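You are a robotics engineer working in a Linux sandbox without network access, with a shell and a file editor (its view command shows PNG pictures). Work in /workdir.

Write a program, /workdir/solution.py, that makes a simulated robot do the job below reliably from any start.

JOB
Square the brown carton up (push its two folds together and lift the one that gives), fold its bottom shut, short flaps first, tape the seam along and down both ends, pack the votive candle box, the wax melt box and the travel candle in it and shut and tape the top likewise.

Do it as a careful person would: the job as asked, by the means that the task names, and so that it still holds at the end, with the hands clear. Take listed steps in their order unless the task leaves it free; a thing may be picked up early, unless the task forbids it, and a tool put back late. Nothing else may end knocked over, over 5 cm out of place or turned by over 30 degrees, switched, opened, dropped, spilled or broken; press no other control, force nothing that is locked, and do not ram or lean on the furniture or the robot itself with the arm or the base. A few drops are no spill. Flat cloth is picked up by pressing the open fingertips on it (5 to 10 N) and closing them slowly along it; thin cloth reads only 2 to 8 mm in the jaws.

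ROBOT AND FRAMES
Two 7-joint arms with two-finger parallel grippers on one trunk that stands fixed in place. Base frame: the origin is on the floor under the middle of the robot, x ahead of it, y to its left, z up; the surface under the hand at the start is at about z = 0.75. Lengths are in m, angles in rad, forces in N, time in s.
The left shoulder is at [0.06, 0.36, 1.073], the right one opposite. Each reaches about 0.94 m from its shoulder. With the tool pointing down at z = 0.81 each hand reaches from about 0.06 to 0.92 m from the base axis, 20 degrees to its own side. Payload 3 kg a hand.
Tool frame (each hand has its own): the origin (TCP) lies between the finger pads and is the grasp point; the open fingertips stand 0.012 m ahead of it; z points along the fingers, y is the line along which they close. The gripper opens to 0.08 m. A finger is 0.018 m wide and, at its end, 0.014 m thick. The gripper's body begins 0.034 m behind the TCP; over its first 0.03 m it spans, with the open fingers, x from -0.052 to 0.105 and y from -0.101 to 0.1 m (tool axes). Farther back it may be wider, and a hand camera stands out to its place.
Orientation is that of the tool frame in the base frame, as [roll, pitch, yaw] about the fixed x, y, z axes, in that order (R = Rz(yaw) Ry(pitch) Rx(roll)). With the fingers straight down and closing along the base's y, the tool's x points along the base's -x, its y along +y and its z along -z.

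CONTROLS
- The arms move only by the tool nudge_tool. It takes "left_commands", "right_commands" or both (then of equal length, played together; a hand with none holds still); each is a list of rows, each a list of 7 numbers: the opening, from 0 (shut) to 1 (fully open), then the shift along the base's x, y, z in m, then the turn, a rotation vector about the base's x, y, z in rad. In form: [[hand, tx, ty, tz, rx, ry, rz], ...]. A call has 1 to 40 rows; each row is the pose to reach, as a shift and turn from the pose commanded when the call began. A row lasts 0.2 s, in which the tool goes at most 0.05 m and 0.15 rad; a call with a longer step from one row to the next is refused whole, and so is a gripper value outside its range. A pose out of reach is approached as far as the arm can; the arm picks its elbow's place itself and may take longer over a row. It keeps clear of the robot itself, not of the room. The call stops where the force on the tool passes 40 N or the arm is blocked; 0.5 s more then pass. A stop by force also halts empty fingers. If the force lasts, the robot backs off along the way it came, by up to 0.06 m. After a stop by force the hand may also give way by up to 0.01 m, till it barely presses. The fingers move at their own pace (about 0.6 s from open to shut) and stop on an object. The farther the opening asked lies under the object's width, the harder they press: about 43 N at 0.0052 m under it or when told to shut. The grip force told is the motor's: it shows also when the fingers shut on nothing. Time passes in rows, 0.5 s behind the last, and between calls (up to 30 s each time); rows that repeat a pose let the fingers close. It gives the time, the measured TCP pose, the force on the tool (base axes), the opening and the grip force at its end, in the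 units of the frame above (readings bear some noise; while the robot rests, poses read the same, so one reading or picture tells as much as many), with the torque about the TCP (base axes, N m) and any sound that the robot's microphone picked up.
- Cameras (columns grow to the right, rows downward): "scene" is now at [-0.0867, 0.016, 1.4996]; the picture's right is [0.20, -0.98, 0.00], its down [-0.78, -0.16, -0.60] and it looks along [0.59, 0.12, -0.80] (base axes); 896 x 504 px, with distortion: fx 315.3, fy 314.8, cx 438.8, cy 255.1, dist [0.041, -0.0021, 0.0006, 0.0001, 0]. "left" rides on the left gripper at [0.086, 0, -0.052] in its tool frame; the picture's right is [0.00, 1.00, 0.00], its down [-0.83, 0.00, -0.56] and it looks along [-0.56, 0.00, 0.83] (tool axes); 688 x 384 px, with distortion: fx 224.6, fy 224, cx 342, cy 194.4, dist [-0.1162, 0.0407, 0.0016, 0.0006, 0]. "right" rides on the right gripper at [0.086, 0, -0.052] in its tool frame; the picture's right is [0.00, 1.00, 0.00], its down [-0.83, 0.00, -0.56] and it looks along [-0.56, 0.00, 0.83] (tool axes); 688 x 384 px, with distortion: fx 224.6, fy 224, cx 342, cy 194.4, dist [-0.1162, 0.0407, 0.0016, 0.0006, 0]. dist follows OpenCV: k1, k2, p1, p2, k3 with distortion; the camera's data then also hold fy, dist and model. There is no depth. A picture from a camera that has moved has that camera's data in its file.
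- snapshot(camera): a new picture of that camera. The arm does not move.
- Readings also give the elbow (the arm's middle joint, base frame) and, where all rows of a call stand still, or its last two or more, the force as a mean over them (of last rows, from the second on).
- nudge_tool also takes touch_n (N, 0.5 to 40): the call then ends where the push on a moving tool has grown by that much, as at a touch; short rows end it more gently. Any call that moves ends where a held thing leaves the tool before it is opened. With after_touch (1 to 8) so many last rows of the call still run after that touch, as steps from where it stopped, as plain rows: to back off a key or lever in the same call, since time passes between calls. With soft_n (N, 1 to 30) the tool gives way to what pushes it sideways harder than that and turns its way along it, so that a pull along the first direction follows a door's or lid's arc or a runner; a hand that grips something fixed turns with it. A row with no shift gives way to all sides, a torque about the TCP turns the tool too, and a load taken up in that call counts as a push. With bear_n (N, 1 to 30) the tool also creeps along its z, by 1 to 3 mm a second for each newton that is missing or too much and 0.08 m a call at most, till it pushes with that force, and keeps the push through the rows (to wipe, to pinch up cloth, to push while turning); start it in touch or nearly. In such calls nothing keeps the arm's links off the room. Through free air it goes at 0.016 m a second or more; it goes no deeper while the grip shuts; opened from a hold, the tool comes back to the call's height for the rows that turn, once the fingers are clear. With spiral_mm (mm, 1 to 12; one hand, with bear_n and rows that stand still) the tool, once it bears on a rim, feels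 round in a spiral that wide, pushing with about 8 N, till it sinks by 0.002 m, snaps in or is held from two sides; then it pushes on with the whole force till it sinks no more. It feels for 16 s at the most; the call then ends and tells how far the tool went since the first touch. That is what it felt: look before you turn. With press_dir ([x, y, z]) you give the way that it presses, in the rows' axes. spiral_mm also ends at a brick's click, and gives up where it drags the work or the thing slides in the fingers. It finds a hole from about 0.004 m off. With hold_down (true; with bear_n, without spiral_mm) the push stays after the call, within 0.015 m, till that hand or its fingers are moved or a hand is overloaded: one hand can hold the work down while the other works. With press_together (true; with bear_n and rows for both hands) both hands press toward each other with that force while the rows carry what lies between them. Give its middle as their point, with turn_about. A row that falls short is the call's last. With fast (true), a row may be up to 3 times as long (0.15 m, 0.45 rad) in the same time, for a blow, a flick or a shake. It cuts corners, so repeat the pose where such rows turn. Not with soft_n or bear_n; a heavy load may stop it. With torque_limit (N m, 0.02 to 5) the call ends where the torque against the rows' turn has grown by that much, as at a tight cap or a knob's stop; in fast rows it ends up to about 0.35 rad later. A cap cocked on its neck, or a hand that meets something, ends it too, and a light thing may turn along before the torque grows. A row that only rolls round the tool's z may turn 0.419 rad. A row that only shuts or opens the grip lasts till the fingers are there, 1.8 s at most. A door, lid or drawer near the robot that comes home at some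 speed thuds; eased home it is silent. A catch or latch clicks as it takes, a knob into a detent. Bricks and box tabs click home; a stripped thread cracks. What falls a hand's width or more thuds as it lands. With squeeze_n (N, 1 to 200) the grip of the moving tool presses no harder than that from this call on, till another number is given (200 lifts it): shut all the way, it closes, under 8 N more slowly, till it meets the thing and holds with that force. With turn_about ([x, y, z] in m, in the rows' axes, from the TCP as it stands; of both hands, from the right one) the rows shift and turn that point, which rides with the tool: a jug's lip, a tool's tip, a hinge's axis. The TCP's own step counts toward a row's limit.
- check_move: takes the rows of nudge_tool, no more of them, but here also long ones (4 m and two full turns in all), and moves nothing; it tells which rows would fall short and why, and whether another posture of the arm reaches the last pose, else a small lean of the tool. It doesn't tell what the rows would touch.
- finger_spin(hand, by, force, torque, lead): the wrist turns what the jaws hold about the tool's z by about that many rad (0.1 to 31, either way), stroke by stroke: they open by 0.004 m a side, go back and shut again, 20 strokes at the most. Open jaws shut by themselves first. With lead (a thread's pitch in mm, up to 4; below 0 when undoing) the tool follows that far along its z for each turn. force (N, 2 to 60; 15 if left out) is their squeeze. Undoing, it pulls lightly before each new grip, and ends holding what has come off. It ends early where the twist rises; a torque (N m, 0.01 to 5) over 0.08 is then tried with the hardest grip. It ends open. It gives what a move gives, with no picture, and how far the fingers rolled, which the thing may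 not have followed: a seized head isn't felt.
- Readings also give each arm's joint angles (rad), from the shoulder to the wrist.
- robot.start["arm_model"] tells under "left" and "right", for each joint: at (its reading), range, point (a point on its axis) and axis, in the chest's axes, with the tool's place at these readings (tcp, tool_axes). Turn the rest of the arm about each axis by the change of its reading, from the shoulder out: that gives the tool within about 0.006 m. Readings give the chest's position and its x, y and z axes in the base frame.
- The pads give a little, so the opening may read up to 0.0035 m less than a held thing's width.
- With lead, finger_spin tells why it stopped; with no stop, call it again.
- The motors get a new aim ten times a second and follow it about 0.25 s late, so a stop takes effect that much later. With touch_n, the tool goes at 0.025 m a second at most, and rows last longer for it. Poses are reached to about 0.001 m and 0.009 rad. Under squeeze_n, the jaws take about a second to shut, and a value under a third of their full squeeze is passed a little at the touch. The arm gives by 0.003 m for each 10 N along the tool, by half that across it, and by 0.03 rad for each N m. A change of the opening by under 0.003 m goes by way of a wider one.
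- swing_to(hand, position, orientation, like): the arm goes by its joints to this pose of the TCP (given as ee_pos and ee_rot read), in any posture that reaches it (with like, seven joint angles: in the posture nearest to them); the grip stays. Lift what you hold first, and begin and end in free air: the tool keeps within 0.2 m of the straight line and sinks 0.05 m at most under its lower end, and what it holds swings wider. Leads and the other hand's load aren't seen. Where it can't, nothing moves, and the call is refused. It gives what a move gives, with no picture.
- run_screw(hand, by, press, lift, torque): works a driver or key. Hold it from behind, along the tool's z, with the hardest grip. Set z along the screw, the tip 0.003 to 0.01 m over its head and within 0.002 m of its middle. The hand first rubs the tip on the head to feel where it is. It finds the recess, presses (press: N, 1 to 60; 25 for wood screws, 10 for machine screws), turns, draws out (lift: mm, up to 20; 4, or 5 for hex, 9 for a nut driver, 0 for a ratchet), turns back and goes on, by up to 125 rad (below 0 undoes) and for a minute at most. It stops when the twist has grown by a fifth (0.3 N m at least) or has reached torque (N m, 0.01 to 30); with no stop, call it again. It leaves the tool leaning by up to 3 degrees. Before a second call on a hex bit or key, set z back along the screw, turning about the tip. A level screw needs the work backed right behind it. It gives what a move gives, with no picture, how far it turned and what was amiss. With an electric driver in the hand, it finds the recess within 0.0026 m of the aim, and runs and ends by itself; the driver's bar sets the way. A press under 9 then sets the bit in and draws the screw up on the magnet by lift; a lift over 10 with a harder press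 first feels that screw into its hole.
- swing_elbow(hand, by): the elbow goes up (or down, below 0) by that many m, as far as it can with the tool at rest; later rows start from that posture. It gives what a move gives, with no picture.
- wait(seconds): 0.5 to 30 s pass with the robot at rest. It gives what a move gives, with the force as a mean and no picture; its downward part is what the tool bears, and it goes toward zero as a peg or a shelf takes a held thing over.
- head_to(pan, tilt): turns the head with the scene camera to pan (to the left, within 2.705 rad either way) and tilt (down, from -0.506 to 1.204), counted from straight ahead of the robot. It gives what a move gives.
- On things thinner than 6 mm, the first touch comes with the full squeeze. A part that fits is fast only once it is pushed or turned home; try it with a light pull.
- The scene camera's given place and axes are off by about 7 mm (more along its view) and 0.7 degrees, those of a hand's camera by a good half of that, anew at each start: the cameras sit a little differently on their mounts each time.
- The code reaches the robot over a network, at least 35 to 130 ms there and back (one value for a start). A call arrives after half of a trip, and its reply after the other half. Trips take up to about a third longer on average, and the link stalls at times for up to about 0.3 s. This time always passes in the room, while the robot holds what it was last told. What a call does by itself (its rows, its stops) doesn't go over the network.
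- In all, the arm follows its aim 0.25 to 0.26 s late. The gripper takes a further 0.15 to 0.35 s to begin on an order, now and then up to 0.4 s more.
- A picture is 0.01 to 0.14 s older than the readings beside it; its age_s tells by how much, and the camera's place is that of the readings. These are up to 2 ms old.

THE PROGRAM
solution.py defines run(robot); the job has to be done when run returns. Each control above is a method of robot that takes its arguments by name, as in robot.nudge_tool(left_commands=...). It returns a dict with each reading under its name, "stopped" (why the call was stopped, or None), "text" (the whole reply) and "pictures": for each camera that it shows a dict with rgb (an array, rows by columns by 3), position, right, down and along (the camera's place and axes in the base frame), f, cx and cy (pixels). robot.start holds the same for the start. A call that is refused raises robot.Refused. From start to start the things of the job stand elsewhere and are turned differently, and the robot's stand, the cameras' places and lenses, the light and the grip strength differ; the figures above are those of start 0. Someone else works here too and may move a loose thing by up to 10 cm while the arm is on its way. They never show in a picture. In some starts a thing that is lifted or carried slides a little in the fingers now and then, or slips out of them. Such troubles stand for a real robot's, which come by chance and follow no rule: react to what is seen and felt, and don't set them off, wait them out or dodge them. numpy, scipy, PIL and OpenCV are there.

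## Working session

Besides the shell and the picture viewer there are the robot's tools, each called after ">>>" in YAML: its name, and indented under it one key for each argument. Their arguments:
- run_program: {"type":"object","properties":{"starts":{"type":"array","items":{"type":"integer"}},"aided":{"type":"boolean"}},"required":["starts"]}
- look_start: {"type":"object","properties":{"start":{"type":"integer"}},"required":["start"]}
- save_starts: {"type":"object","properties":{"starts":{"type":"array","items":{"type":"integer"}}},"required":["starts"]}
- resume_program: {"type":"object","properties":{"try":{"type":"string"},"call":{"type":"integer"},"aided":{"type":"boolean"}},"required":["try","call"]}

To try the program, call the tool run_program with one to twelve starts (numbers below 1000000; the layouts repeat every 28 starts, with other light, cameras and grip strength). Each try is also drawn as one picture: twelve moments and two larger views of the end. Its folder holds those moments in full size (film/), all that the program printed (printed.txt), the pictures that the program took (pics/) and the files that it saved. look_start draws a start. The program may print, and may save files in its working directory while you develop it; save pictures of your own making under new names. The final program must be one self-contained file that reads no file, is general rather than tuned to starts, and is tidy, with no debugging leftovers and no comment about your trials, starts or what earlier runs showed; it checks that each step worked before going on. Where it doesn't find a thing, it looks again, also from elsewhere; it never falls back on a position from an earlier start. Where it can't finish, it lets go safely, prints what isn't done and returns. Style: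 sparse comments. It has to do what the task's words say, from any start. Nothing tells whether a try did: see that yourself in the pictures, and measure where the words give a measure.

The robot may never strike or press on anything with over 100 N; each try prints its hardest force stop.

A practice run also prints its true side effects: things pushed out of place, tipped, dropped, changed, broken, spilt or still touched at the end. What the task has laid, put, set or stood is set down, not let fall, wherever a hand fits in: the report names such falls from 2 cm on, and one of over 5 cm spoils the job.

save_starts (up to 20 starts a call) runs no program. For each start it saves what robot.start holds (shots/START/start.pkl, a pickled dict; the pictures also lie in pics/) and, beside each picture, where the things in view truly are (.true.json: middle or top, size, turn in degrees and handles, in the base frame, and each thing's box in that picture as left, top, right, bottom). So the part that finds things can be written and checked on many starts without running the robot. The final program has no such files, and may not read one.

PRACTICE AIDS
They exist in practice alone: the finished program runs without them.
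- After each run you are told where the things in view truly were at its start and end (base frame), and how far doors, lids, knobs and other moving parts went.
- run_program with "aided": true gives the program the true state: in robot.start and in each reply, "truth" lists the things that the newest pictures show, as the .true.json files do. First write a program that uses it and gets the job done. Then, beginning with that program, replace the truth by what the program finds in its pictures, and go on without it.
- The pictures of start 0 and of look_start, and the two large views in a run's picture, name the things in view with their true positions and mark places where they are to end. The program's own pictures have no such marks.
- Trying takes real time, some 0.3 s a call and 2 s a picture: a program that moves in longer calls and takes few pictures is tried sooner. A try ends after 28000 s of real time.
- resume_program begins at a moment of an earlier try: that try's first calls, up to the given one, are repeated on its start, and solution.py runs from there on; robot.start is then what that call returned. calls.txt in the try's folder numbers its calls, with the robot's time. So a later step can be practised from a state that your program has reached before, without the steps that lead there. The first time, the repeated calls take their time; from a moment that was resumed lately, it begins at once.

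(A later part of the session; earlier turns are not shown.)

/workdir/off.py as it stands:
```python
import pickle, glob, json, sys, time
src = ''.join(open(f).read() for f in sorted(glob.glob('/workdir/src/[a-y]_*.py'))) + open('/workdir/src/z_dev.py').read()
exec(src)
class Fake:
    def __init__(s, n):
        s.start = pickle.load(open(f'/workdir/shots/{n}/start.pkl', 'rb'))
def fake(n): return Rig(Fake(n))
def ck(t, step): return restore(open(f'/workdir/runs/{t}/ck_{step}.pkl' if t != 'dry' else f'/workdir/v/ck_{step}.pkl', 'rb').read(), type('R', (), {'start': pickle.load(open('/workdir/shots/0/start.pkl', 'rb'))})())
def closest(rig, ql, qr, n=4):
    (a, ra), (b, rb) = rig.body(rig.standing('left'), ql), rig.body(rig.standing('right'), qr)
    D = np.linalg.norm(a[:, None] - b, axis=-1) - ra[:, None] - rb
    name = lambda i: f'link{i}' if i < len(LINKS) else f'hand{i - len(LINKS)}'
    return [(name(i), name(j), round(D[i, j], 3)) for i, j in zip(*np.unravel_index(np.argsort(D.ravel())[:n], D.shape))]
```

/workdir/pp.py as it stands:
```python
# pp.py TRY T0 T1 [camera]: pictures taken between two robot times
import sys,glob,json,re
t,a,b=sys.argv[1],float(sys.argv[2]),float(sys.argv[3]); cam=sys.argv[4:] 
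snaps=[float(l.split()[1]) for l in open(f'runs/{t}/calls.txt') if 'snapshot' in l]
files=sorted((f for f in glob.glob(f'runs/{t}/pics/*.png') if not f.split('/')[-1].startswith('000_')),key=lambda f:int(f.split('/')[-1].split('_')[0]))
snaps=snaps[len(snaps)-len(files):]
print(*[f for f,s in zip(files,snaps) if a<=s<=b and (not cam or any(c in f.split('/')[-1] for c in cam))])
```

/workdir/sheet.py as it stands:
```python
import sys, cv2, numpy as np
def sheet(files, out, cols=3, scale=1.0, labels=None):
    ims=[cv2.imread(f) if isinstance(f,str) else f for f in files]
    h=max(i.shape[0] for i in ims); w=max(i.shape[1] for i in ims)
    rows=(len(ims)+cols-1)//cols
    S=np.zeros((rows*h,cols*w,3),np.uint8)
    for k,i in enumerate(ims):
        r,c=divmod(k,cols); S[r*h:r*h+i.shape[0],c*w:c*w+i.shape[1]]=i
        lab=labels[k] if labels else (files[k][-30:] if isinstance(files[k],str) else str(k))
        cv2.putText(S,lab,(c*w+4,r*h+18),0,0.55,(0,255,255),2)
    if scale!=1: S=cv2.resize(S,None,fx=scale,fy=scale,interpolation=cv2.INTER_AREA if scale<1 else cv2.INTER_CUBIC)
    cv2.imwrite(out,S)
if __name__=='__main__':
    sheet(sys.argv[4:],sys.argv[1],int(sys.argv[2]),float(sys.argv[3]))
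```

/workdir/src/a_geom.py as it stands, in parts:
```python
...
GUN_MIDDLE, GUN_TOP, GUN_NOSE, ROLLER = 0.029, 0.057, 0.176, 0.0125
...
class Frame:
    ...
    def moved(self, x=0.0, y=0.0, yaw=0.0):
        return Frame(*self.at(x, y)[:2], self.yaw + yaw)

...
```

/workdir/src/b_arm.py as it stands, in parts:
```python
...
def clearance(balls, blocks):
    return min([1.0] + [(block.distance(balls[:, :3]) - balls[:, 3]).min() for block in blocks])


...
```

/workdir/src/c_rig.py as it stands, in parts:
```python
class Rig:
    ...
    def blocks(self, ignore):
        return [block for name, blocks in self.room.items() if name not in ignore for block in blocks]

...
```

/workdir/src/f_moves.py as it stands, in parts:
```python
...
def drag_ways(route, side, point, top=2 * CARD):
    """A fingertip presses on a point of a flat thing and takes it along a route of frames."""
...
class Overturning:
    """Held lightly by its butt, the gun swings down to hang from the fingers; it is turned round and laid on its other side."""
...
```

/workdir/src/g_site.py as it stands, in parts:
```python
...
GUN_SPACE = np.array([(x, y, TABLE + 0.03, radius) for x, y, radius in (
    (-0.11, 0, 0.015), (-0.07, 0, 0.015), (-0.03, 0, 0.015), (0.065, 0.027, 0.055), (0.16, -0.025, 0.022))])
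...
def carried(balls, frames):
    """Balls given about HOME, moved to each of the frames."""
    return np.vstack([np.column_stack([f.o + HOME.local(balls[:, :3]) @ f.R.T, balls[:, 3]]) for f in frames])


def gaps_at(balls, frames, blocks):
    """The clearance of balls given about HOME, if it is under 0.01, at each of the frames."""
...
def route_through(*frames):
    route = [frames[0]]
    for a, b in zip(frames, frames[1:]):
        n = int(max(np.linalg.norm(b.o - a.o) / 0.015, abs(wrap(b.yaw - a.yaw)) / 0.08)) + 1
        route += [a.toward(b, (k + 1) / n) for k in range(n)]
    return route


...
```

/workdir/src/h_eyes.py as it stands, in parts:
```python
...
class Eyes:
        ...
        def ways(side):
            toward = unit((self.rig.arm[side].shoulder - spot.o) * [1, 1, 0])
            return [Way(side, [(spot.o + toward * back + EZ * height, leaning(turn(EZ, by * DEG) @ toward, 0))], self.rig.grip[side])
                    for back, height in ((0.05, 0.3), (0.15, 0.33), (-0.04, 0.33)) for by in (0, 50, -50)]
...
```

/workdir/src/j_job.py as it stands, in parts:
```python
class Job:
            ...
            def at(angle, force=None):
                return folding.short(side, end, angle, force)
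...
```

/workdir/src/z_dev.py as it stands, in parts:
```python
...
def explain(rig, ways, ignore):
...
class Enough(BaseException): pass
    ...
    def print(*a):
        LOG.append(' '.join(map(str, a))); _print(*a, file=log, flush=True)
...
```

>>> run_program:
  starts: [0,25,7,16,24,12]
  aided: true

```text
start 0: the program ran to its end; ended at 599 s after 362 calls; force stops 0; side effects: none; picture: runs/080_start0/film.png
truly, at the start (base frame, m): votive candle box middle [0.505, 0.366, 0.77], turned 33.0 degrees; brown carton inside top [0.488, 0.113, 0.823], turned -104.0 degrees; wax melt box middle [0.345, 0.382, 0.764], turned 22.0 degrees; travel candle middle [0.616, 0.303, 0.77], turned -166.0 degrees; brown carton back wall middle [0.495, -0.033, 0.761], turned to 178.0 degrees (shut 90.0, open 0.0); brown carton back top flap middle [0.576, -0.054, 0.761], turned to 0.0 degrees (shut 90.0, open 0.0); brown carton back bottom flap middle [0.414, -0.012, 0.761], turned to 0.0 degrees (shut 90.0, open 0.0); brown carton left wall middle [0.537, 0.132, 0.758], turned to 2.0 degrees (shut 90.0, open 0.0); brown carton front top flap middle [0.61, 0.082, 0.752], turned to 0.0 degrees (shut 90.0, open 0.0); brown carton left top flap middle [0.614, 0.112, 0.758], turned to 0.0 degrees (shut 90.0, open 0.0); brown carton front bottom flap middle [0.448, 0.123, 0.752], turned to 0.0 degrees (shut 90.0, open 0.0); carton leaflet middle [0.758, 0.035, 0.883], turned -92.0 degrees; brown carton left bottom flap middle [0.459, 0.151, 0.758], turned to 0.0 degrees (shut 90.0, open 0.0); red tape gun middle [0.439, -0.211, 0.779], turned -1.0 degrees
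truly, at the end (base frame, m): brown carton middle [0.446, 0.189, 0.869], turned 179.0 degrees; votive candle box middle [0.505, 0.366, 0.77], turned 33.0 degrees; brown carton inside top [0.445, 0.118, 0.911], turned 179.0 degrees; wax melt box middle [0.345, 0.382, 0.764], turned 22.0 degrees; travel candle middle [0.616, 0.303, 0.77], turned -166.0 degrees; red tape gun middle [0.444, -0.204, 0.779], turned -1.0 degrees; brown carton front bottom flap middle [0.446, 0.161, 0.939], turned to 52.6 degrees (shut 90.0, open 0.0); brown carton right bottom flap middle [0.376, 0.117, 0.914], turned to 88.6 degrees (shut 90.0, open 0.0); brown carton back bottom flap middle [0.439, 0.074, 0.939], turned to 52.6 degrees (shut 90.0, open 0.0); brown carton left bottom flap middle [0.509, 0.118, 0.914], turned to 88.6 degrees (shut 90.0, open 0.0); advent candle middle [0.395, -0.465, 0.808], turned 90.0 degrees; brown carton right wall middle [0.341, 0.119, 0.869], turned to 87.6 degrees (shut 90.0, open 0.0); advent candle middle [0.45, -0.465, 0.808], turned 90.0 degrees; brown carton back wall middle [0.439, 0.046, 0.869], turned to 92.4 degrees (shut 90.0, open 0.0); advent candle middle [0.505, -0.465, 0.808], turned 90.0 degrees; candle block middle [0.45, -0.465, 0.765], turned -90.0 degrees
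truly, parts that move: brown carton back wall turns from 90 (shut) to 0 (open) degrees: 178 at the start, 45 to 178 on the way, 92.4 at the end; brown carton back top flap turns from 90 (shut) to 0 (open) degrees: 0 at the start, -1.1 to 2.3 on the way, 0.8 at the end; brown carton back bottom flap turns from 90 (shut) to 0 (open) degrees: 0 at the start, -1.7 to 90.4 on the way, 52.6 at the end; brown carton left wall turns from 90 (shut) to 0 (open) degrees: 2 at the start, 2 to 135 on the way, 87.6 at the end; brown carton front top flap turns from 90 (shut) to 0 (open) degrees: 0 at the start, -0.1 to 3 on the way, 1.5 at the end; brown carton left top flap turns from 90 (shut) to 0 (open) degrees: 0 at the start, 0 to 0.5 on the way, 0.3 at the end; brown carton front bottom flap turns from 90 (shut) to 0 (open) degrees: 0 at the start, -1.3 to 90.3 on the way, 52.6 at the end; brown carton left bottom flap turns from 90 (shut) to 0 (open) degrees: 0 at the start, 0 to 105.1 on the way, 88.6 at the end
DROP 0.54 18 36 [ 0.513 -0.123  1.134]
  recover 259 (0.4801, 0.0066, 2.2) True
  recover 274 (0.4206, -0.0775, -3.7) True
  recover 327 (0.5211, -0.1830, 216.9) False
DROP 0.47 16 36 [ 0.499 -0.15   1.134]
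  recover 438 (0.3815, -0.2244, 62.1) False
DROP 0.39 14 37 [ 0.482 -0.179  1.134]
  recover 557 (0.3763, -0.2283, 16.2) False
  TEXT 247 ['heard: thud']
Trouble in seal: the held thing left the tool
  TEXT 426 ['heard: thud']
Trouble in seal: the held thing left the tool
  TEXT 545 ['heard: thud']
Trouble in seal: the held thing left the tool
UNDONE shutting and taping the bottom, packing the votive candle box, packing the wax melt box, packing the travel candle, shutting and taping the top

start 25: the program ran to its end; ended at 872 s after 577 calls; force stops 0; side effects: none; picture: runs/080_start25/film.png
truly, at the start (base frame, m): votive candle box middle [0.578, 0.528, 0.77], turned 170.0 degrees; brown carton inside top [0.501, 0.193, 0.823], turned -93.0 degrees; wax melt box middle [0.537, 0.388, 0.764], turned -36.0 degrees; travel candle middle [0.432, 0.36, 0.77], turned -82.0 degrees; brown carton back bottom flap middle [0.452, 0.055, 0.761], turned to 0.0 degrees (shut 90.0, open 0.0); brown carton back wall middle [0.536, 0.051, 0.761], turned to 178.0 degrees (shut 90.0, open 0.0); brown carton back top flap middle [0.619, 0.046, 0.761], turned to 0.0 degrees (shut 90.0, open 0.0); brown carton front bottom flap middle [0.46, 0.195, 0.752], turned to 0.0 degrees (shut 90.0, open 0.0); brown carton left bottom flap middle [0.465, 0.225, 0.758], turned to 0.0 degrees (shut 90.0, open 0.0); brown carton left wall middle [0.545, 0.22, 0.758], turned to 2.0 degrees (shut 90.0, open 0.0); brown carton front top flap middle [0.627, 0.186, 0.752], turned to 0.0 degrees (shut 90.0, open 0.0); brown carton left top flap middle [0.625, 0.216, 0.758], turned to 0.0 degrees (shut 90.0, open 0.0); carton leaflet middle [0.79, 0.2, 0.883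], turned -83.0 degrees; red tape gun middle [0.678, -0.185, 0.779], turned -4.0 degrees
truly, at the end (base frame, m): brown carton middle [0.475, 0.171, 0.8], turned 2.0 degrees; brown carton left top flap middle [0.415, 0.098, 0.844], turned to 89.9 degrees (shut 90.0, open 0.0); brown carton front top flap middle [0.476, 0.135, 0.848], turned to 90.2 degrees (shut 90.0, open 0.0); brown carton back top flap middle [0.485, 0.063, 0.848], turned to 90.1 degrees (shut 90.0, open 0.0); brown carton left wall middle [0.379, 0.095, 0.8], turned to 87.3 degrees (shut 90.0, open 0.0); brown carton right top flap middle [0.547, 0.1, 0.844], turned to 89.9 degrees (shut 90.0, open 0.0); brown carton back wall middle [0.487, 0.027, 0.8], turned to 92.7 degrees (shut 90.0, open 0.0); carton leaflet middle [0.79, 0.2, 0.883], turned -83.0 degrees
truly, parts that move: brown carton back bottom flap turns from 90 (shut) to 0 (open) degrees: 0 at the start, -1.7 to 90.4 on the way, 90 at the end; brown carton back wall turns from 90 (shut) to 0 (open) degrees: 178 at the start, 45 to 178 on the way, 92.7 at the end; brown carton back top flap turns from 90 (shut) to 0 (open) degrees: 0 at the start, -92.4 to 90.4 on the way, 90.1 at the end; brown carton front bottom flap turns from 90 (shut) to 0 (open) degrees: 0 at the start, -1 to 90.3 on the way, 90 at the end; brown carton left bottom flap turns from 90 (shut) to 0 (open) degrees: 0 at the start, 0 to 103.7 on the way, 89.7 at the end; brown carton left wall turns from 90 (shut) to 0 (open) degrees: 2 at the start, 2 to 135 on the way, 87.3 at the end; brown carton front top flap turns from 90 (shut) to 0 (open) degrees: 0 at the start, -91.6 to 90.3 on the way, 90.2 at the end; brown carton left top flap turns from 90 (shut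) to 0 (open) degrees: 0 at the start, 0 to 103.7 on the way, 89.9 at the end
DONE

start 7: the program ran to its end; ended at 819 s after 577 calls; force stops 0; side effects: none; picture: runs/080_start7/film.png
truly, at the start (base frame, m): brown carton middle [0.476, 0.155, 0.752], turned -85.0 degrees; votive candle box middle [0.67, 0.336, 0.77], turned 17.0 degrees; brown carton inside top [0.434, 0.151, 0.823], turned -85.0 degrees; wax melt box middle [0.447, 0.321, 0.764], turned 153.0 degrees; travel candle middle [0.531, 0.444, 0.77], turned 160.0 degrees; brown carton back wall middle [0.488, 0.015, 0.761], turned to 178.0 degrees (shut 90.0, open 0.0); brown carton back bottom flap middle [0.405, 0.008, 0.761], turned to 0.0 degrees (shut 90.0, open 0.0); brown carton back top flap middle [0.572, 0.022, 0.761], turned to 0.0 degrees (shut 90.0, open 0.0); brown carton left wall middle [0.474, 0.185, 0.758], turned to 2.0 degrees (shut 90.0, open 0.0); brown carton front bottom flap middle [0.393, 0.148, 0.752], turned to 0.0 degrees (shut 90.0, open 0.0); brown carton front top flap middle [0.56, 0.162, 0.752], turned to 0.0 degrees (shut 90.0, open 0.0); brown carton left bottom flap middle [0.394, 0.178, 0.758], turned to 0.0 degrees (shut 90.0, open 0.0); brown carton left top flap middle [0.553, 0.191, 0.758], turned to 0.0 degrees (shut 90.0, open 0.0); red tape gun middle [0.655, -0.218, 0.779], turned 0.0 degrees; carton leaflet middle [0.834, 0.085, 0.883], turned -90.0 degrees
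truly, at the end (base frame, m): brown carton middle [0.517, 0.012, 0.8], turned -177.0 degrees; brown carton right top flap middle [0.443, 0.081, 0.844], turned to 89.9 degrees (shut 90.0, open 0.0); brown carton back top flap middle [0.504, 0.12, 0.848], turned to 90.2 degrees (shut 90.0, open 0.0); brown carton front top flap middle [0.515, 0.048, 0.848], turned to 90.2 degrees (shut 90.0, open 0.0); brown carton right wall middle [0.408, 0.078, 0.8], turned to 87.3 degrees (shut 90.0, open 0.0); brown carton left top flap middle [0.576, 0.086, 0.844], turned to 89.9 degrees (shut 90.0, open 0.0); brown carton back wall middle [0.502, 0.155, 0.8], turned to 92.7 degrees (shut 90.0, open 0.0)
truly, parts that move: brown carton back wall turns from 90 (shut) to 0 (open) degrees: 178 at the start, 45 to 178 on the way, 92.7 at the end; brown carton back bottom flap turns from 90 (shut) to 0 (open) degrees: 0 at the start, -1.2 to 90.3 on the way, 90 at the end; brown carton back top flap turns from 90 (shut) to 0 (open) degrees: 0 at the start, -92.8 to 90.3 on the way, 90.2 at the end; brown carton left wall turns from 90 (shut) to 0 (open) degrees: 2 at the start, 2 to 135 on the way, 87.3 at the end; brown carton front bottom flap turns from 90 (shut) to 0 (open) degrees: 0 at the start, -1.7 to 90.4 on the way, 90 at the end; brown carton front top flap turns from 90 (shut) to 0 (open) degrees: 0 at the start, -92.1 to 90.4 on the way, 90.2 at the end; brown carton left bottom flap turns from 90 (shut) to 0 (open) degrees: 0 at the start, 0 to 106 on the way, 89.7 at the end; brown carton left top flap turns from 90 (shut) to 0 (open) degrees: 0 at the start, 0 to 103.8 on the way, 89.9 at the end
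DONE

start 16: the program ran to its end; ended at 604 s after 330 calls; force stops 0; side effects: none; picture: runs/080_start16/film.png
truly, at the start (base frame, m): brown carton middle [0.532, 0.153, 0.752], turned -105.0 degrees; votive candle box middle [0.551, 0.367, 0.77], turned 45.0 degrees; brown carton inside top [0.491, 0.164, 0.823], turned -105.0 degrees; wax melt box middle [0.437, 0.369, 0.764], turned 66.0 degrees; travel candle middle [0.693, 0.33, 0.77], turned -25.0 degrees; brown carton back top flap middle [0.575, -0.004, 0.761], turned to 0.0 degrees (shut 90.0, open 0.0); brown carton front top flap middle [0.613, 0.131, 0.752], turned to 0.0 degrees (shut 90.0, open 0.0); brown carton left top flap middle [0.617, 0.161, 0.758], turned to 0.0 degrees (shut 90.0, open 0.0); brown carton back wall middle [0.495, 0.018, 0.761], turned to 178.0 degrees (shut 90.0, open 0.0); carton leaflet middle [0.875, 0.114, 0.883], turned -93.0 degrees; brown carton left wall middle [0.54, 0.182, 0.758], turned to 2.0 degrees (shut 90.0, open 0.0); brown carton back bottom flap middle [0.414, 0.041, 0.761], turned to 0.0 degrees (shut 90.0, open 0.0); brown carton front bottom flap middle [0.451, 0.176, 0.752], turned to 0.0 degrees (shut 90.0, open 0.0); brown carton left bottom flap middle [0.463, 0.204, 0.758], turned to 0.0 degrees (shut 90.0, open 0.0); red tape gun middle [0.597, -0.261, 0.779], turned -16.0 degrees
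truly, at the end (base frame, m): brown carton middle [0.493, 0.031, 0.869], turned -6.0 degrees; votive candle box middle [0.551, 0.367, 0.77], turned 45.0 degrees; brown carton inside top [0.5, 0.102, 0.911], turned -6.0 degrees; wax melt box middle [0.437, 0.369, 0.764], turned 66.0 degrees; travel candle middle [0.693, 0.33, 0.77], turned -25.0 degrees; red tape gun middle [0.606, -0.257, 0.779], turned -15.0 degrees; brown carton back bottom flap middle [0.51, 0.145, 0.939], turned to 52.5 degrees (shut 90.0, open 0.0); brown carton back wall middle [0.513, 0.173, 0.869], turned to 92.4 degrees (shut 90.0, open 0.0); brown carton left bottom flap middle [0.437, 0.107, 0.914], turned to 88.6 degrees (shut 90.0, open 0.0); advent candle middle [0.55, -0.465, 0.808], turned 90.0 degrees; advent candle middle [0.605, -0.465, 0.808], turned 90.0 degrees; brown carton front bottom flap middle [0.496, 0.059, 0.939], turned to 52.5 degrees (shut 90.0, open 0.0); brown carton right bottom flap middle [0.569, 0.096, 0.914], turned to 88.6 degrees (shut 90.0, open 0.0); advent candle middle [0.495, -0.465, 0.808], turned 90.0 degrees; candle block middle [0.55, -0.465, 0.765], turned -90.0 degrees; brown carton left wall middle [0.402, 0.112, 0.869], turned to 87.6 degrees (shut 90.0, open 0.0)
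truly, parts that move: brown carton back top flap turns from 90 (shut) to 0 (open) degrees: 0 at the start, -0.7 to 3.4 on the way, 1.2 at the end; brown carton front top flap turns from 90 (shut) to 0 (open) degrees: 0 at the start, -0.6 to 1.7 on the way, 0.2 at the end; brown carton left top flap turns from 90 (shut) to 0 (open) degrees: 0 at the start, 0 to 0 on the way, 0 at the end; brown carton back wall turns from 90 (shut) to 0 (open) degrees: 178 at the start, 45 to 178 on the way, 92.4 at the end; brown carton left wall turns from 90 (shut) to 0 (open) degrees: 2 at the start, 2 to 135 on the way, 87.6 at the end; brown carton back bottom flap turns from 90 (shut) to 0 (open) degrees: 0 at the start, -1.3 to 90.3 on the way, 52.5 at the end; brown carton front bottom flap turns from 90 (shut) to 0 (open) degrees: 0 at the start, -1.6 to 90.4 on the way, 52.5 at the end; brown carton left bottom flap turns from 90 (shut) to 0 (open) degrees: 0 at the start, 0 to 105 on the way, 88.6 at the end
DROP 0.56 18 34 [ 0.645 -0.157  1.134]
  recover 249 (0.5254, -0.1659, 310.4) True
  recover 307 (0.5271, -0.1685, 312.3) False
DROP 0.37 12 35 [ 0.618 -0.262  1.134]
  recover 416 (0.5155, -0.3027, -5.8) False
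DROP 0.92 31 35 [0.688 0.046 1.134]
  recover 531 (0.7599, 0.0418, 123.9) False
  recover 560 (0.7104, -0.1003, 124.1) False
Trouble in seal: the held thing left the tool
  TEXT 403 ['heard: thud']
Trouble in seal: the held thing left the tool
  TEXT 517 ['heard: thud']
Trouble in seal: the held thing left the tool
UNDONE shutting and taping the bottom, packing the votive candle box, packing the wax melt box, packing the travel candle, shutting and taping the top

start 24: the program ran to its end; ended at 520 s after 342 calls; force stops 0; side effects: none; picture: runs/080_start24/film.png
truly, at the start (base frame, m): brown carton middle [0.648, 0.202, 0.752], turned -81.0 degrees; votive candle box middle [0.577, 0.392, 0.77], turned 179.0 degrees; brown carton inside top [0.607, 0.196, 0.823], turned -81.0 degrees; wax melt box middle [0.496, 0.514, 0.764], turned -94.0 degrees; travel candle middle [0.623, 0.533, 0.77], turned -92.0 degrees; brown carton back bottom flap middle [0.586, 0.051, 0.761], turned to 0.0 degrees (shut 90.0, open 0.0); brown carton front bottom flap middle [0.565, 0.19, 0.752], turned to 0.0 degrees (shut 90.0, open 0.0); brown carton left bottom flap middle [0.565, 0.22, 0.758], turned to 0.0 degrees (shut 90.0, open 0.0); red tape gun middle [0.578, -0.154, 0.779], turned 4.0 degrees; brown carton back wall middle [0.669, 0.064, 0.761], turned to 178.0 degrees (shut 90.0, open 0.0); brown carton left wall middle [0.644, 0.232, 0.758], turned to 2.0 degrees (shut 90.0, open 0.0)
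truly, at the end (base frame, m): brown carton middle [0.494, 0.001, 0.869], turned -3.0 degrees; votive candle box middle [0.62, 0.42, 0.77], turned 178.0 degrees; brown carton inside top [0.498, 0.073, 0.911], turned -3.0 degrees; wax melt box middle [0.496, 0.514, 0.764], turned -94.0 degrees; travel candle middle [0.623, 0.533, 0.77], turned -92.0 degrees; brown carton front bottom flap middle [0.495, 0.03, 0.939], turned to 52.6 degrees (shut 90.0, open 0.0); brown carton right bottom flap middle [0.567, 0.071, 0.914], turned to 88.5 degrees (shut 90.0, open 0.0); brown carton left bottom flap middle [0.434, 0.075, 0.914], turned to 88.5 degrees (shut 90.0, open 0.0); brown carton back bottom flap middle [0.506, 0.116, 0.939], turned to 52.6 degrees (shut 90.0, open 0.0); brown carton right wall middle [0.602, 0.067, 0.869], turned to 87.7 degrees (shut 90.0, open 0.0); brown carton left wall middle [0.399, 0.079, 0.869], turned to 87.7 degrees (shut 90.0, open 0.0); brown carton back wall middle [0.507, 0.144, 0.869], turned to 92.3 degrees (shut 90.0, open 0.0); brown carton front top flap middle [0.494, 0.001, 0.785], turned to 0.3 degrees (shut 90.0, open 0.0); advent candle middle [0.495, -0.415, 0.808], turned 90.0 degrees; advent candle middle [0.55, -0.415, 0.808], turned 90.0 degrees; advent candle middle [0.605, -0.415, 0.808], turned 90.0 degrees
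truly, parts that move: brown carton back bottom flap turns from 90 (shut) to 0 (open) degrees: 0 at the start, -1.3 to 90.3 on the way, 52.6 at the end; brown carton front bottom flap turns from 90 (shut) to 0 (open) degrees: 0 at the start, -1.7 to 90.4 on the way, 52.6 at the end; brown carton left bottom flap turns from 90 (shut) to 0 (open) degrees: 0 at the start, 0 to 105.8 on the way, 88.5 at the end; brown carton back wall turns from 90 (shut) to 0 (open) degrees: 178 at the start, 45 to 178 on the way, 92.3 at the end; brown carton left wall turns from 90 (shut) to 0 (open) degrees: 2 at the start, 2 to 135 on the way, 87.7 at the end; brown carton back top flap turns from 90 (shut) to 0 (open) degrees: 0 at the start, -0.3 to 1.7 on the way, 1.7 at the end; brown carton front top flap turns from 90 (shut) to 0 (open) degrees: 0 at the start, 0 to 1.9 on the way, 0.3 at the end; brown carton left top flap turns from 90 (shut) to 0 (open) degrees: 0 at the start, 0 to 0 on the way, 0 at the end
DROP 0.96 35 38 [0.689 0.06  1.134]
  TEXT 286 ['heard: thud']
Trouble in seal: the held thing left the tool
Trouble in review: the tape gun is nowhere to be seen
Trouble in review: the tape gun is nowhere to be seen
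Trouble in review: the tape gun is nowhere to be seen
Trouble in review: the tape gun is nowhere to be seen
Trouble in review: the tape gun is nowhere to be seen
Trouble in review: the tape gun is nowhere to be seen
UNDONE shutting and taping the bottom, packing the votive candle box, packing the wax melt box, packing the travel candle, shutting and taping the top, putting the tape gun back

start 12: the program ran to its end; ended at 320 s after 221 calls; force stops 0; side effects: none; picture: runs/080_start12/film.png
truly, at the start (base frame, m): votive candle box middle [0.391, 0.373, 0.77], turned 87.0 degrees; brown carton inside top [0.521, 0.225, 0.823], turned -115.0 degrees; wax melt box middle [0.457, 0.522, 0.764], turned 69.0 degrees; travel candle middle [0.657, 0.455, 0.77], turned 174.0 degrees; brown carton back wall middle [0.5, 0.081, 0.761], turned to 178.0 degrees (shut 90.0, open 0.0); brown carton back bottom flap middle [0.424, 0.117, 0.761], turned to 0.0 degrees (shut 90.0, open 0.0); brown carton back top flap middle [0.576, 0.045, 0.761], turned to 0.0 degrees (shut 90.0, open 0.0); red tape gun middle [0.484, -0.12, 0.779], turned 6.0 degrees; brown carton front bottom flap middle [0.484, 0.243, 0.752], turned to 0.0 degrees (shut 90.0, open 0.0); brown carton left wall middle [0.572, 0.235, 0.758], turned to 2.0 degrees (shut 90.0, open 0.0); brown carton front top flap middle [0.635, 0.172, 0.752], turned to 0.0 degrees (shut 90.0, open 0.0); brown carton left bottom flap middle [0.5, 0.269, 0.758], turned to 0.0 degrees (shut 90.0, open 0.0); brown carton left top flap middle [0.645, 0.2, 0.758], turned to 0.0 degrees (shut 90.0, open 0.0); carton leaflet middle [0.808, 0.204, 0.883], turned -91.0 degrees
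truly, at the end (base frame, m): brown carton middle [0.481, 0.163, 0.869], turned -179.0 degrees; votive candle box middle [0.391, 0.373, 0.77], turned 87.0 degrees; brown carton inside top [0.482, 0.091, 0.911], turned -179.0 degrees; wax melt box middle [0.457, 0.522, 0.764], turned 69.0 degrees; travel candle middle [0.657, 0.455, 0.77], turned 174.0 degrees; brown carton back bottom flap middle [0.477, 0.048, 0.939], turned to 52.6 degrees (shut 90.0, open 0.0); brown carton front bottom flap middle [0.481, 0.135, 0.939], turned to 52.6 degrees (shut 90.0, open 0.0); brown carton right bottom flap middle [0.413, 0.089, 0.914], turned to 88.6 degrees (shut 90.0, open 0.0); brown carton back wall middle [0.478, 0.019, 0.869], turned to 92.4 degrees (shut 90.0, open 0.0); brown carton left bottom flap middle [0.546, 0.094, 0.914], turned to 88.6 degrees (shut 90.0, open 0.0); brown carton right wall middle [0.377, 0.089, 0.869], turned to 87.6 degrees (shut 90.0, open 0.0); brown carton left wall middle [0.581, 0.093, 0.869], turned to 87.6 degrees (shut 90.0, open 0.0); brown carton back top flap middle [0.478, 0.019, 0.785], turned to 0.1 degrees (shut 90.0, open 0.0); brown carton front top flap middle [0.481, 0.162, 0.785], turned to 1.6 degrees (shut 90.0, open 0.0); brown carton right top flap middle [0.377, 0.09, 0.789], turned to -0.0 degrees (shut 90.0, open 0.0); brown carton left top flap middle [0.581, 0.093, 0.789], turned to 0.3 degrees (shut 90.0, open 0.0)
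truly, parts that move: brown carton back wall turns from 90 (shut) to 0 (open) degrees: 178 at the start, 45 to 178 on the way, 92.4 at the end; brown carton back bottom flap turns from 90 (shut) to 0 (open) degrees: 0 at the start, -1.7 to 90.4 on the way, 52.6 at the end; brown carton back top flap turns from 90 (shut) to 0 (open) degrees: 0 at the start, -0.9 to 1.4 on the way, 0.1 at the end; brown carton front bottom flap turns from 90 (shut) to 0 (open) degrees: 0 at the start, -1.2 to 90.3 on the way, 52.6 at the end; brown carton left wall turns from 90 (shut) to 0 (open) degrees: 2 at the start, 2 to 135 on the way, 87.6 at the end; brown carton front top flap turns from 90 (shut) to 0 (open) degrees: 0 at the start, 0 to 2.9 on the way, 1.6 at the end; brown carton left bottom flap turns from 90 (shut) to 0 (open) degrees: 0 at the start, 0 to 106.1 on the way, 88.6 at the end; brown carton left top flap turns from 90 (shut) to 0 (open) degrees: 0 at the start, 0 to 0.4 on the way, 0.3 at the end
DROP 0.81 29 37 [0.628 0.039 1.134]
  recover 268 (0.7228, 0.1612, 270.8) True
  recover 278 (0.7228, 0.1612, 270.8) True
  recover 286 (0.7228, 0.1612, 270.8) True
  recover 294 (0.7228, 0.1612, 270.8) True
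  recover 302 (0.7228, 0.1612, 270.8) True
  recover 311 (0.7228, 0.1612, 270.8) True
  TEXT 255 ['heard: thud']
Trouble in seal: the held thing left the tool
Trouble in recover_gun: the right hand cannot reach its place
Trouble in recover_gun: the right hand cannot reach its place
Trouble in recover_gun: the right hand cannot reach its place
Trouble in recover_gun: the right hand cannot reach its place
Trouble in recover_gun: the right hand cannot reach its place
Trouble in recover_gun: the right hand cannot reach its place
UNDONE shutting and taping the bottom, packing the votive candle box, packing the wax melt box, packing the travel candle, shutting and taping the top, putting the tape gun back
```

```bash
cd /workdir && grep -A22 "DROP 0.54" runs/080_start0/log.txt | cut -c1-170 | tail -17; grep -E "butt|hangs| over |touch|laid" runs/080_start16/log.txt | cut -c1-120; grep -A8 "DROP" runs/080_start24/log.txt | cut -c1-400;  grep -h -A3 "right shut" runs/080_start{25,16}/log.txt | cut -c1-150 | head -16; python pp.py 080_start24 286 310 scene right left; python pp.py 080_start12 256 270 scene right left
```

```text
== 12recover_gun call 158 t 259
slide gun (0.4801, 0.0066, 2.2) (0.4237, -0.0857, 2.2) right
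270 dragged L 1,0,0 R 2,2,11 Bf53 Bk53 Bl89 Br89 sq88 @-1,-1,-0.1
== 13review call 162 t 271
274 SEE inverted (0.4545, 0.1057, 1.1) err 1,1,0.3 v 3 54 55 55 61 [inve n315 a0.80 f0.61] Bf53 Bk53 Bl89 Br89 sq88
274 SEE tape (0.4206, -0.0775, -3.7) err -3,2,0.3 [tape n69 a0.73 f0.46; tape n63 a0.66 f0.42 m0.43]
== 14recover_gun call 167 t 274
  LOW 274 right 0.26 [  0.5   2.5   1.3   0.1   2.    0.6 100. ]
283 SEE tape (0.4228, -0.0778, -3.5) err -1,2,0.5 [tape n91 a0.88 f0.83]
290 butt right 0.0219 12.3 [0.   3.14] L 0,0,0 R 0,-1,0 Bf53 Bk53 Bl89 Br89 sq88 @-1,-1,-0.3
299 hangs 0.0219 43.3 [0.09 0.1  0.01] L -1,-1,-1 R 0,0,-4 Bf53 Bk53 Bl89 Br89 sq88 @-1,-1,-0.3
307 over 0.0219 [-0.05  0.25 -0.01] L 0,0,0 R 0,0,-3 Bf53 Bk53 Bl89 Br89 sq88 @-1,-1,-0.3
309 touch 0.0219 [ 0.5566 -0.0861  1.0456] L -1,0,1 R 0,1,-4 Bf53 Bk53 Bl89 Br89 sq88 @-1,-1,-0.3
316 laid 0.0219 [ 0.4334 -0.0782  1.0109] L 0,0,-1 R -1,1,-4 Bf53 Bk53 Bl89 Br89 sq88 @-1,-1,-0.3
== 15review call 184 t 319
327 SEE inverted (0.4546, 0.1057, 1.0) err 1,1,0.1 v 3 54 55 60 68 [inve n306 a0.79 f0.60] Bf53 Bk53 Bl89 Br89 sq88
327 SEE tape (0.5211, -0.1830, 216.9) err  [tape n0 a0.00 f0.00; tape n40 a1.00 f0.34 m0.51]
262 butt right 0.0225 15.3 [0.   3.14] L 0,0,0 R 0,0,-1 Bf53 Bk53 Bl89 Br89 sq88 @1,-1,-0.1
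271 hangs 0.0221 19.9 [ 0.14  0.05 -0.03] L 0,0,-1 R -1,1,-3 Bf53 Bk53 Bl89 Br89 sq88 @1,-1,-0.1
280 over 0.0221 [0.12 0.19 0.  ] L 1,0,0 R 0,0,-5 Bf53 Bk53 Bl89 Br89 sq88 @1,-1,-0.1
284 touch 0.0221 [ 0.6152 -0.2644  1.0245] L 0,0,1 R 0,0,-3 Bf53 Bk53 Bl89 Br89 sq88 @1,-1,-0.1
300 laid 0.0221 [ 0.4611 -0.087   0.783 ] L 0,0,0 R 0,1,-1 Bf53 Bk53 Bl89 Br89 sq88 @1,-1,-0.1
DROP 0.96
Trouble in seal: the held thing left the tool
  RETRY 289 seal:2218 bring_gun:2228 enter:491 arrives:489 glide:526 _dropping:2656 
== 11review call 168 t 292
301 SEE inverted (0.4988, 0.0723, -3.3) err -2,-0,0.1 v 3 54 54 52 50 [inve n347 a0.94 f0.65; inve n306 a0.91 f0.56; inve n265 a0.71 f0.53] Bf53 Bk53 Bl88 Br88 sq88
Trouble in review: the tape gun is nowhere to be seen
  RETRY 328 review:2003 locate:1641 tape n7 a0.70 f0.10 m0.61; tape n13 a0.43 f0.15 m0.42; tape n13 a0.57 f0.18 m0.48
== 12review call 199 t 332
338 SEE inverted (0.4998, 0.0725, -3.2) err -1,-0,0.1 v 2 54 54 52 50 [inve n387 a0.91 f0.70; inve n344 a0.88 f0.62; inve n334 a0.80 f0.63] Bf53 Bk53 Bl88 Br88 sq88
222 right shut L 0,1,1 R -1,1,8 B= sq87 @8,1,-2.0
    (0.4894, 0.1006, 1.5) [0.0011 0.0007 0.007 ] [ 1. -5. 90. 90. 90.]
226 SEE inverted (0.4894, 0.1006, 1.5) err -1,-0,-0.2 v 1 -5 90 90 90 [shut n167 a0.85 f0.52] B= sq87
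234 left 62 L -1,2,3 R -1,-1,8 B= Bf62 sq87 @2,-0,-0.1
--
675 right shut L 0,0,0 R 1,-1,9 B= Tk90 Tl90 Tr90 sq87 @2,2,0.5
    (0.4797, 0.0986, 2.0) [0.0003 0.0003 0.0062] [-3. -6. 92. 90. 90.]
681 SEE upright (0.4797, 0.0986, 2.0) err -0,0,-0.5 v -3 -6 92 90 90 [shut n143 a0.81 f0.51] B= Tk90 Tl90 Tr90 sq87
688 left 62 L 1,-5,6 R 0,0,9 Bf90 Br90 Tf60 Tk90 Tl90 Tr90 sq87 @0,-0,0.5
--
191 right shut L 0,0,0 R 1,0,10 B= sq87 @8,1,-1.8
    (0.5271, 0.0883, 0.3) [0.0012 0.0006 0.0063] [ 2. -2. 90. 90. 90.]
196 SEE inverted (0.5271, 0.0883, 0.3) err 0,0,0.1 v 2 -2 90 90 90 [shut n158 a0.87 f0.54] B= sq87
203 left 62 L -4,1,4 R 2,-1,10 B= Bk62 sq87 @-0,-1,-0.1
--
362 right shut L 0,-1,0 R -1,0,8 B= Bk52 sq88 @-0,2,-0.1
runs/080_start24/pics/189_scene.png runs/080_start24/pics/190_left.png runs/080_start24/pics/191_right.png runs/080_start24/pics/198_scene.png runs/080_start24/pics/199_left.png runs/080_start24/pics/200_right.png runs/080_start24/pics/203_left.png runs/080_start24/pics/204_scene.png
runs/080_start12/pics/179_scene.png runs/080_start12/pics/180_left.png runs/080_start12/pics/181_right.png runs/080_start12/pics/186_scene.png runs/080_start12/pics/187_left.png runs/080_start12/pics/188_right.png
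```

```bash
cd /workdir && grep -n "" runs/080_start0/calls.txt | sed -n 176,186p; python sheet.py v/a.png 3 0.72 runs/080_start24/pics/{198_scene,199_left,200_right}.png runs/080_start12/pics/{179_scene,180_left,181_right}.png; sed -n 1,16p src/z_dev.py
```

```text
176:176 290.1 s nudge_tool
177:177 297.3 s nudge_tool
178:178 298.6 s nudge_tool
179:179 298.6 s snapshot
180:180 307.3 s nudge_tool
181:181 309.2 s nudge_tool
182:182 315.6 s nudge_tool
183:183 316.8 s nudge_tool
184:184 318.8 s nudge_tool
185:185 319.6 s nudge_tool
186:186 320.9 s nudge_tool


np.set_printoptions(precision=4, suppress=True, linewidth=170, legacy='1.25')
import json, pickle
FINE = [0]
def trace(rig, paths, stopped, options):
    if FINE[0]:
        fr = __import__('sys')._getframe(1)
        while fr.f_code.co_name in ('move', 'go', 'set_grip', 'swing'): fr = fr.f_back
        state(rig, f'  {fr.f_code.co_name}:{fr.f_lineno} r{rig.heard.count("rip")} w{rig.width("right") * 1000:.1f} ' + ' '.join(s[0] + str((1000 * JOB[0].eyes.carton.local(rig.pose(s)[0])).round().astype(int)) for s in paths))
    extra = [l[:150] for l in rig.now['text'].split('\n') if l and l.split(':')[0].split('_')[0] not in ('t', 'left', 'right', 'chest position', 'chest axes', 'head pan, tilt', 'stops so far') and 'so far' not in l and 'joints allow' not in l and not l.startswith('stopped') and 'rip' not in l.replace('grip', '')]
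    if extra: print('  TEXT', round(rig.now['t']), extra)
    if stopped and not ('touch_n' in options and 'changed' in str(rig.now['stopped'])):
        print('  STOP', round(rig.now['t'], 1), str(rig.now['stopped'])[:110], [(s, rig.pose(s)[0] - rig.aimed[s][0]) for s in paths])
def note_mark(rig, side, marks):
    if marks[0] < 0.4: print(f'  LOW {rig.now["t"]:.0f} {side} {marks[0]:.2f}', rig.marks[:, 0].round(1) if marks[0] > -9 else '')
```

View /workdir/v/a.png

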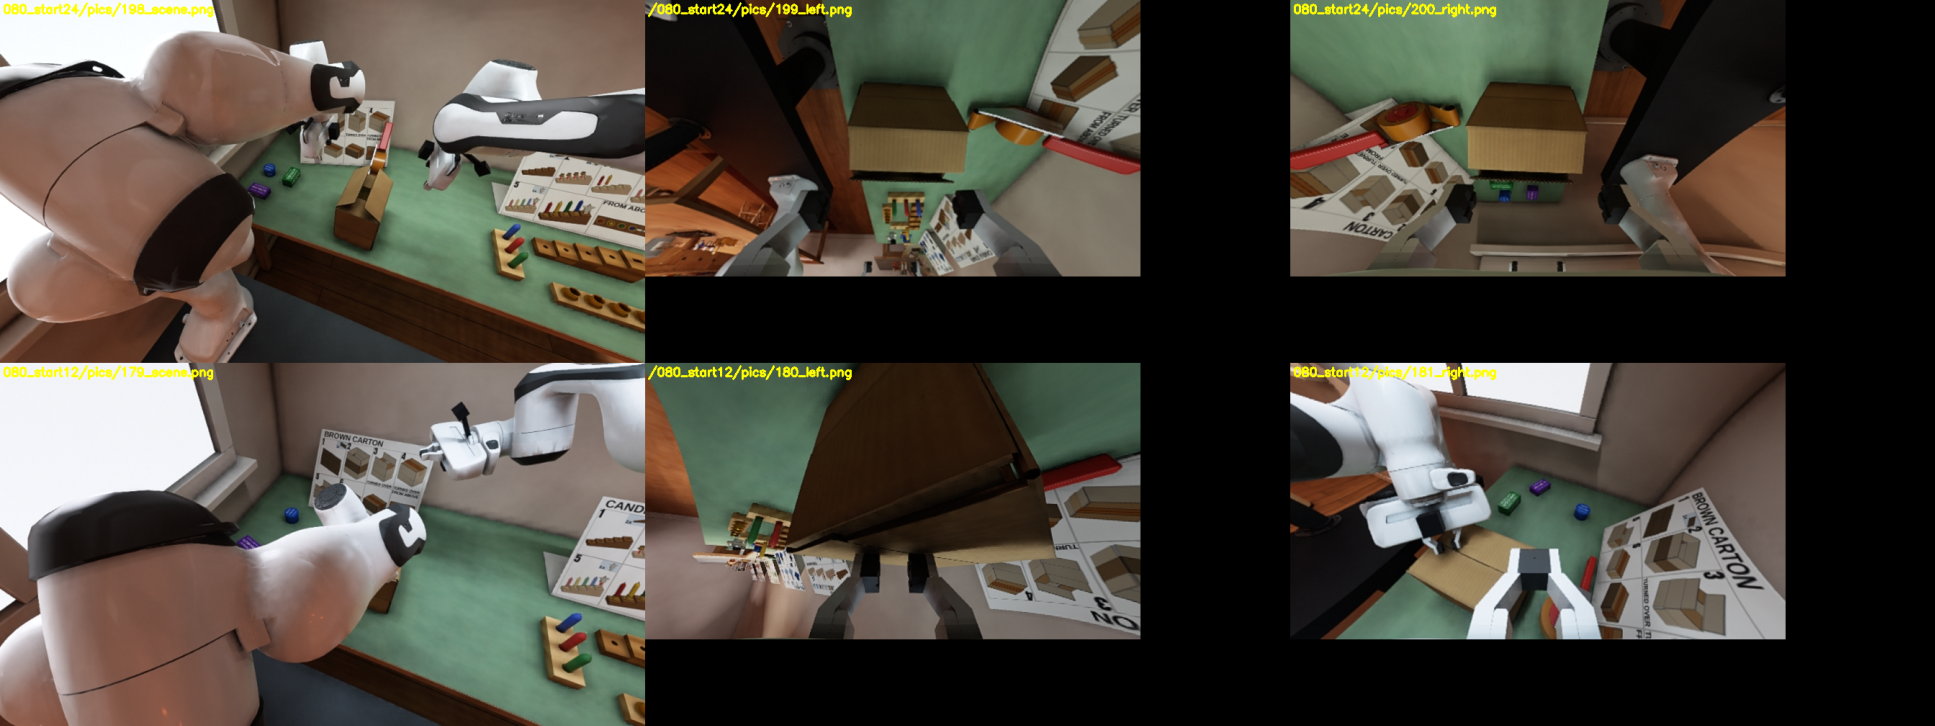

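```bash
cd /workdir && ls runs/080_start12 | grep recover | head -1; grep "recover_gun call" runs/080_start12/log.txt | head -1; cat > t18.py <<'EOF'
from off import *
job = ck('080_start12', sys.argv[1]); rig, eyes = job.rig, job.eyes
f = eyes.at['tape gun']; print(f, eyes.leaflets, eyes.carton)
others = rig.blocks(['tape gun']); own = GUN_SPACE * (1, -1, 1, 1)
print('now', clearance(carried(own, [f]), others))
for x, y in ((0.24, 0), (0.24, -0.03), (0.3, -0.03), (0.36, -0.06), (0.36, -0.12)):
    g = f.moved(x, y)
    print(g, gaps_at(own, route_through(f, g), others).min().round(3), '|', explain(rig, Overturning(g).ways()[:4], ('tape gun',)), '|', explain(rig, drag_ways([f, g], 'right', (0.06, -0.018), GUN_TOP), ('tape gun',)))
EOF
python t18.py $(ls runs/080_start12 | grep recover | head -1 | sed 's/ck_//;s/.pkl//')
```

```text
ck_12recover_gun.pkl
== 12recover_gun call 164 t 268
(0.7228, 0.1612, 270.8) [(0.7160, 0.2000, 0.0), (0.6430, -0.6230, 1.0)] (0.4807, 0.0917, 0.8)
now -0.03359460296067333
(0.7262, -0.0788, 270.8) -0.034 | leaf-57 leaf-57 leaf-57 leaf-57 | 0.2H leaf-47 leaf-5 leaf-4 cart-15 cart-34 leaf-58 leaf-52 leaf-44
(0.6962, -0.0792, 270.8) -0.034 | leaf-51 leaf-51 leaf-51 leaf-51 | cart-7 leaf-46 leaf-5 cart-10 cart-16 cart-41 leaf-58 leaf-51 leaf-44
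(0.6971, -0.1392, 270.8) -0.034 | -0.3K -0.9q7 leaf-3 leaf-3 | cart-6 leaf-46 leaf-5 cart-7 cart-15 cart-40 leaf-58 leaf-51 leaf-44
(0.6679, -0.1996, 270.8) -0.034 | 0.6K -0.9q7 -0.9q7 0.3q7 | cart-11 leaf-46 leaf-5 cart-15 cart-19 cart-43 leaf-58 leaf-51 leaf-44
(0.6079, -0.2004, 270.8) -0.034 | 0.5q7 -0.7q7 -0.7q7 0.1q7 | cart-23 leaf-46 cart-21 cart-24 cart-31 cart-44 leaf-58 leaf-51 leaf-44
```

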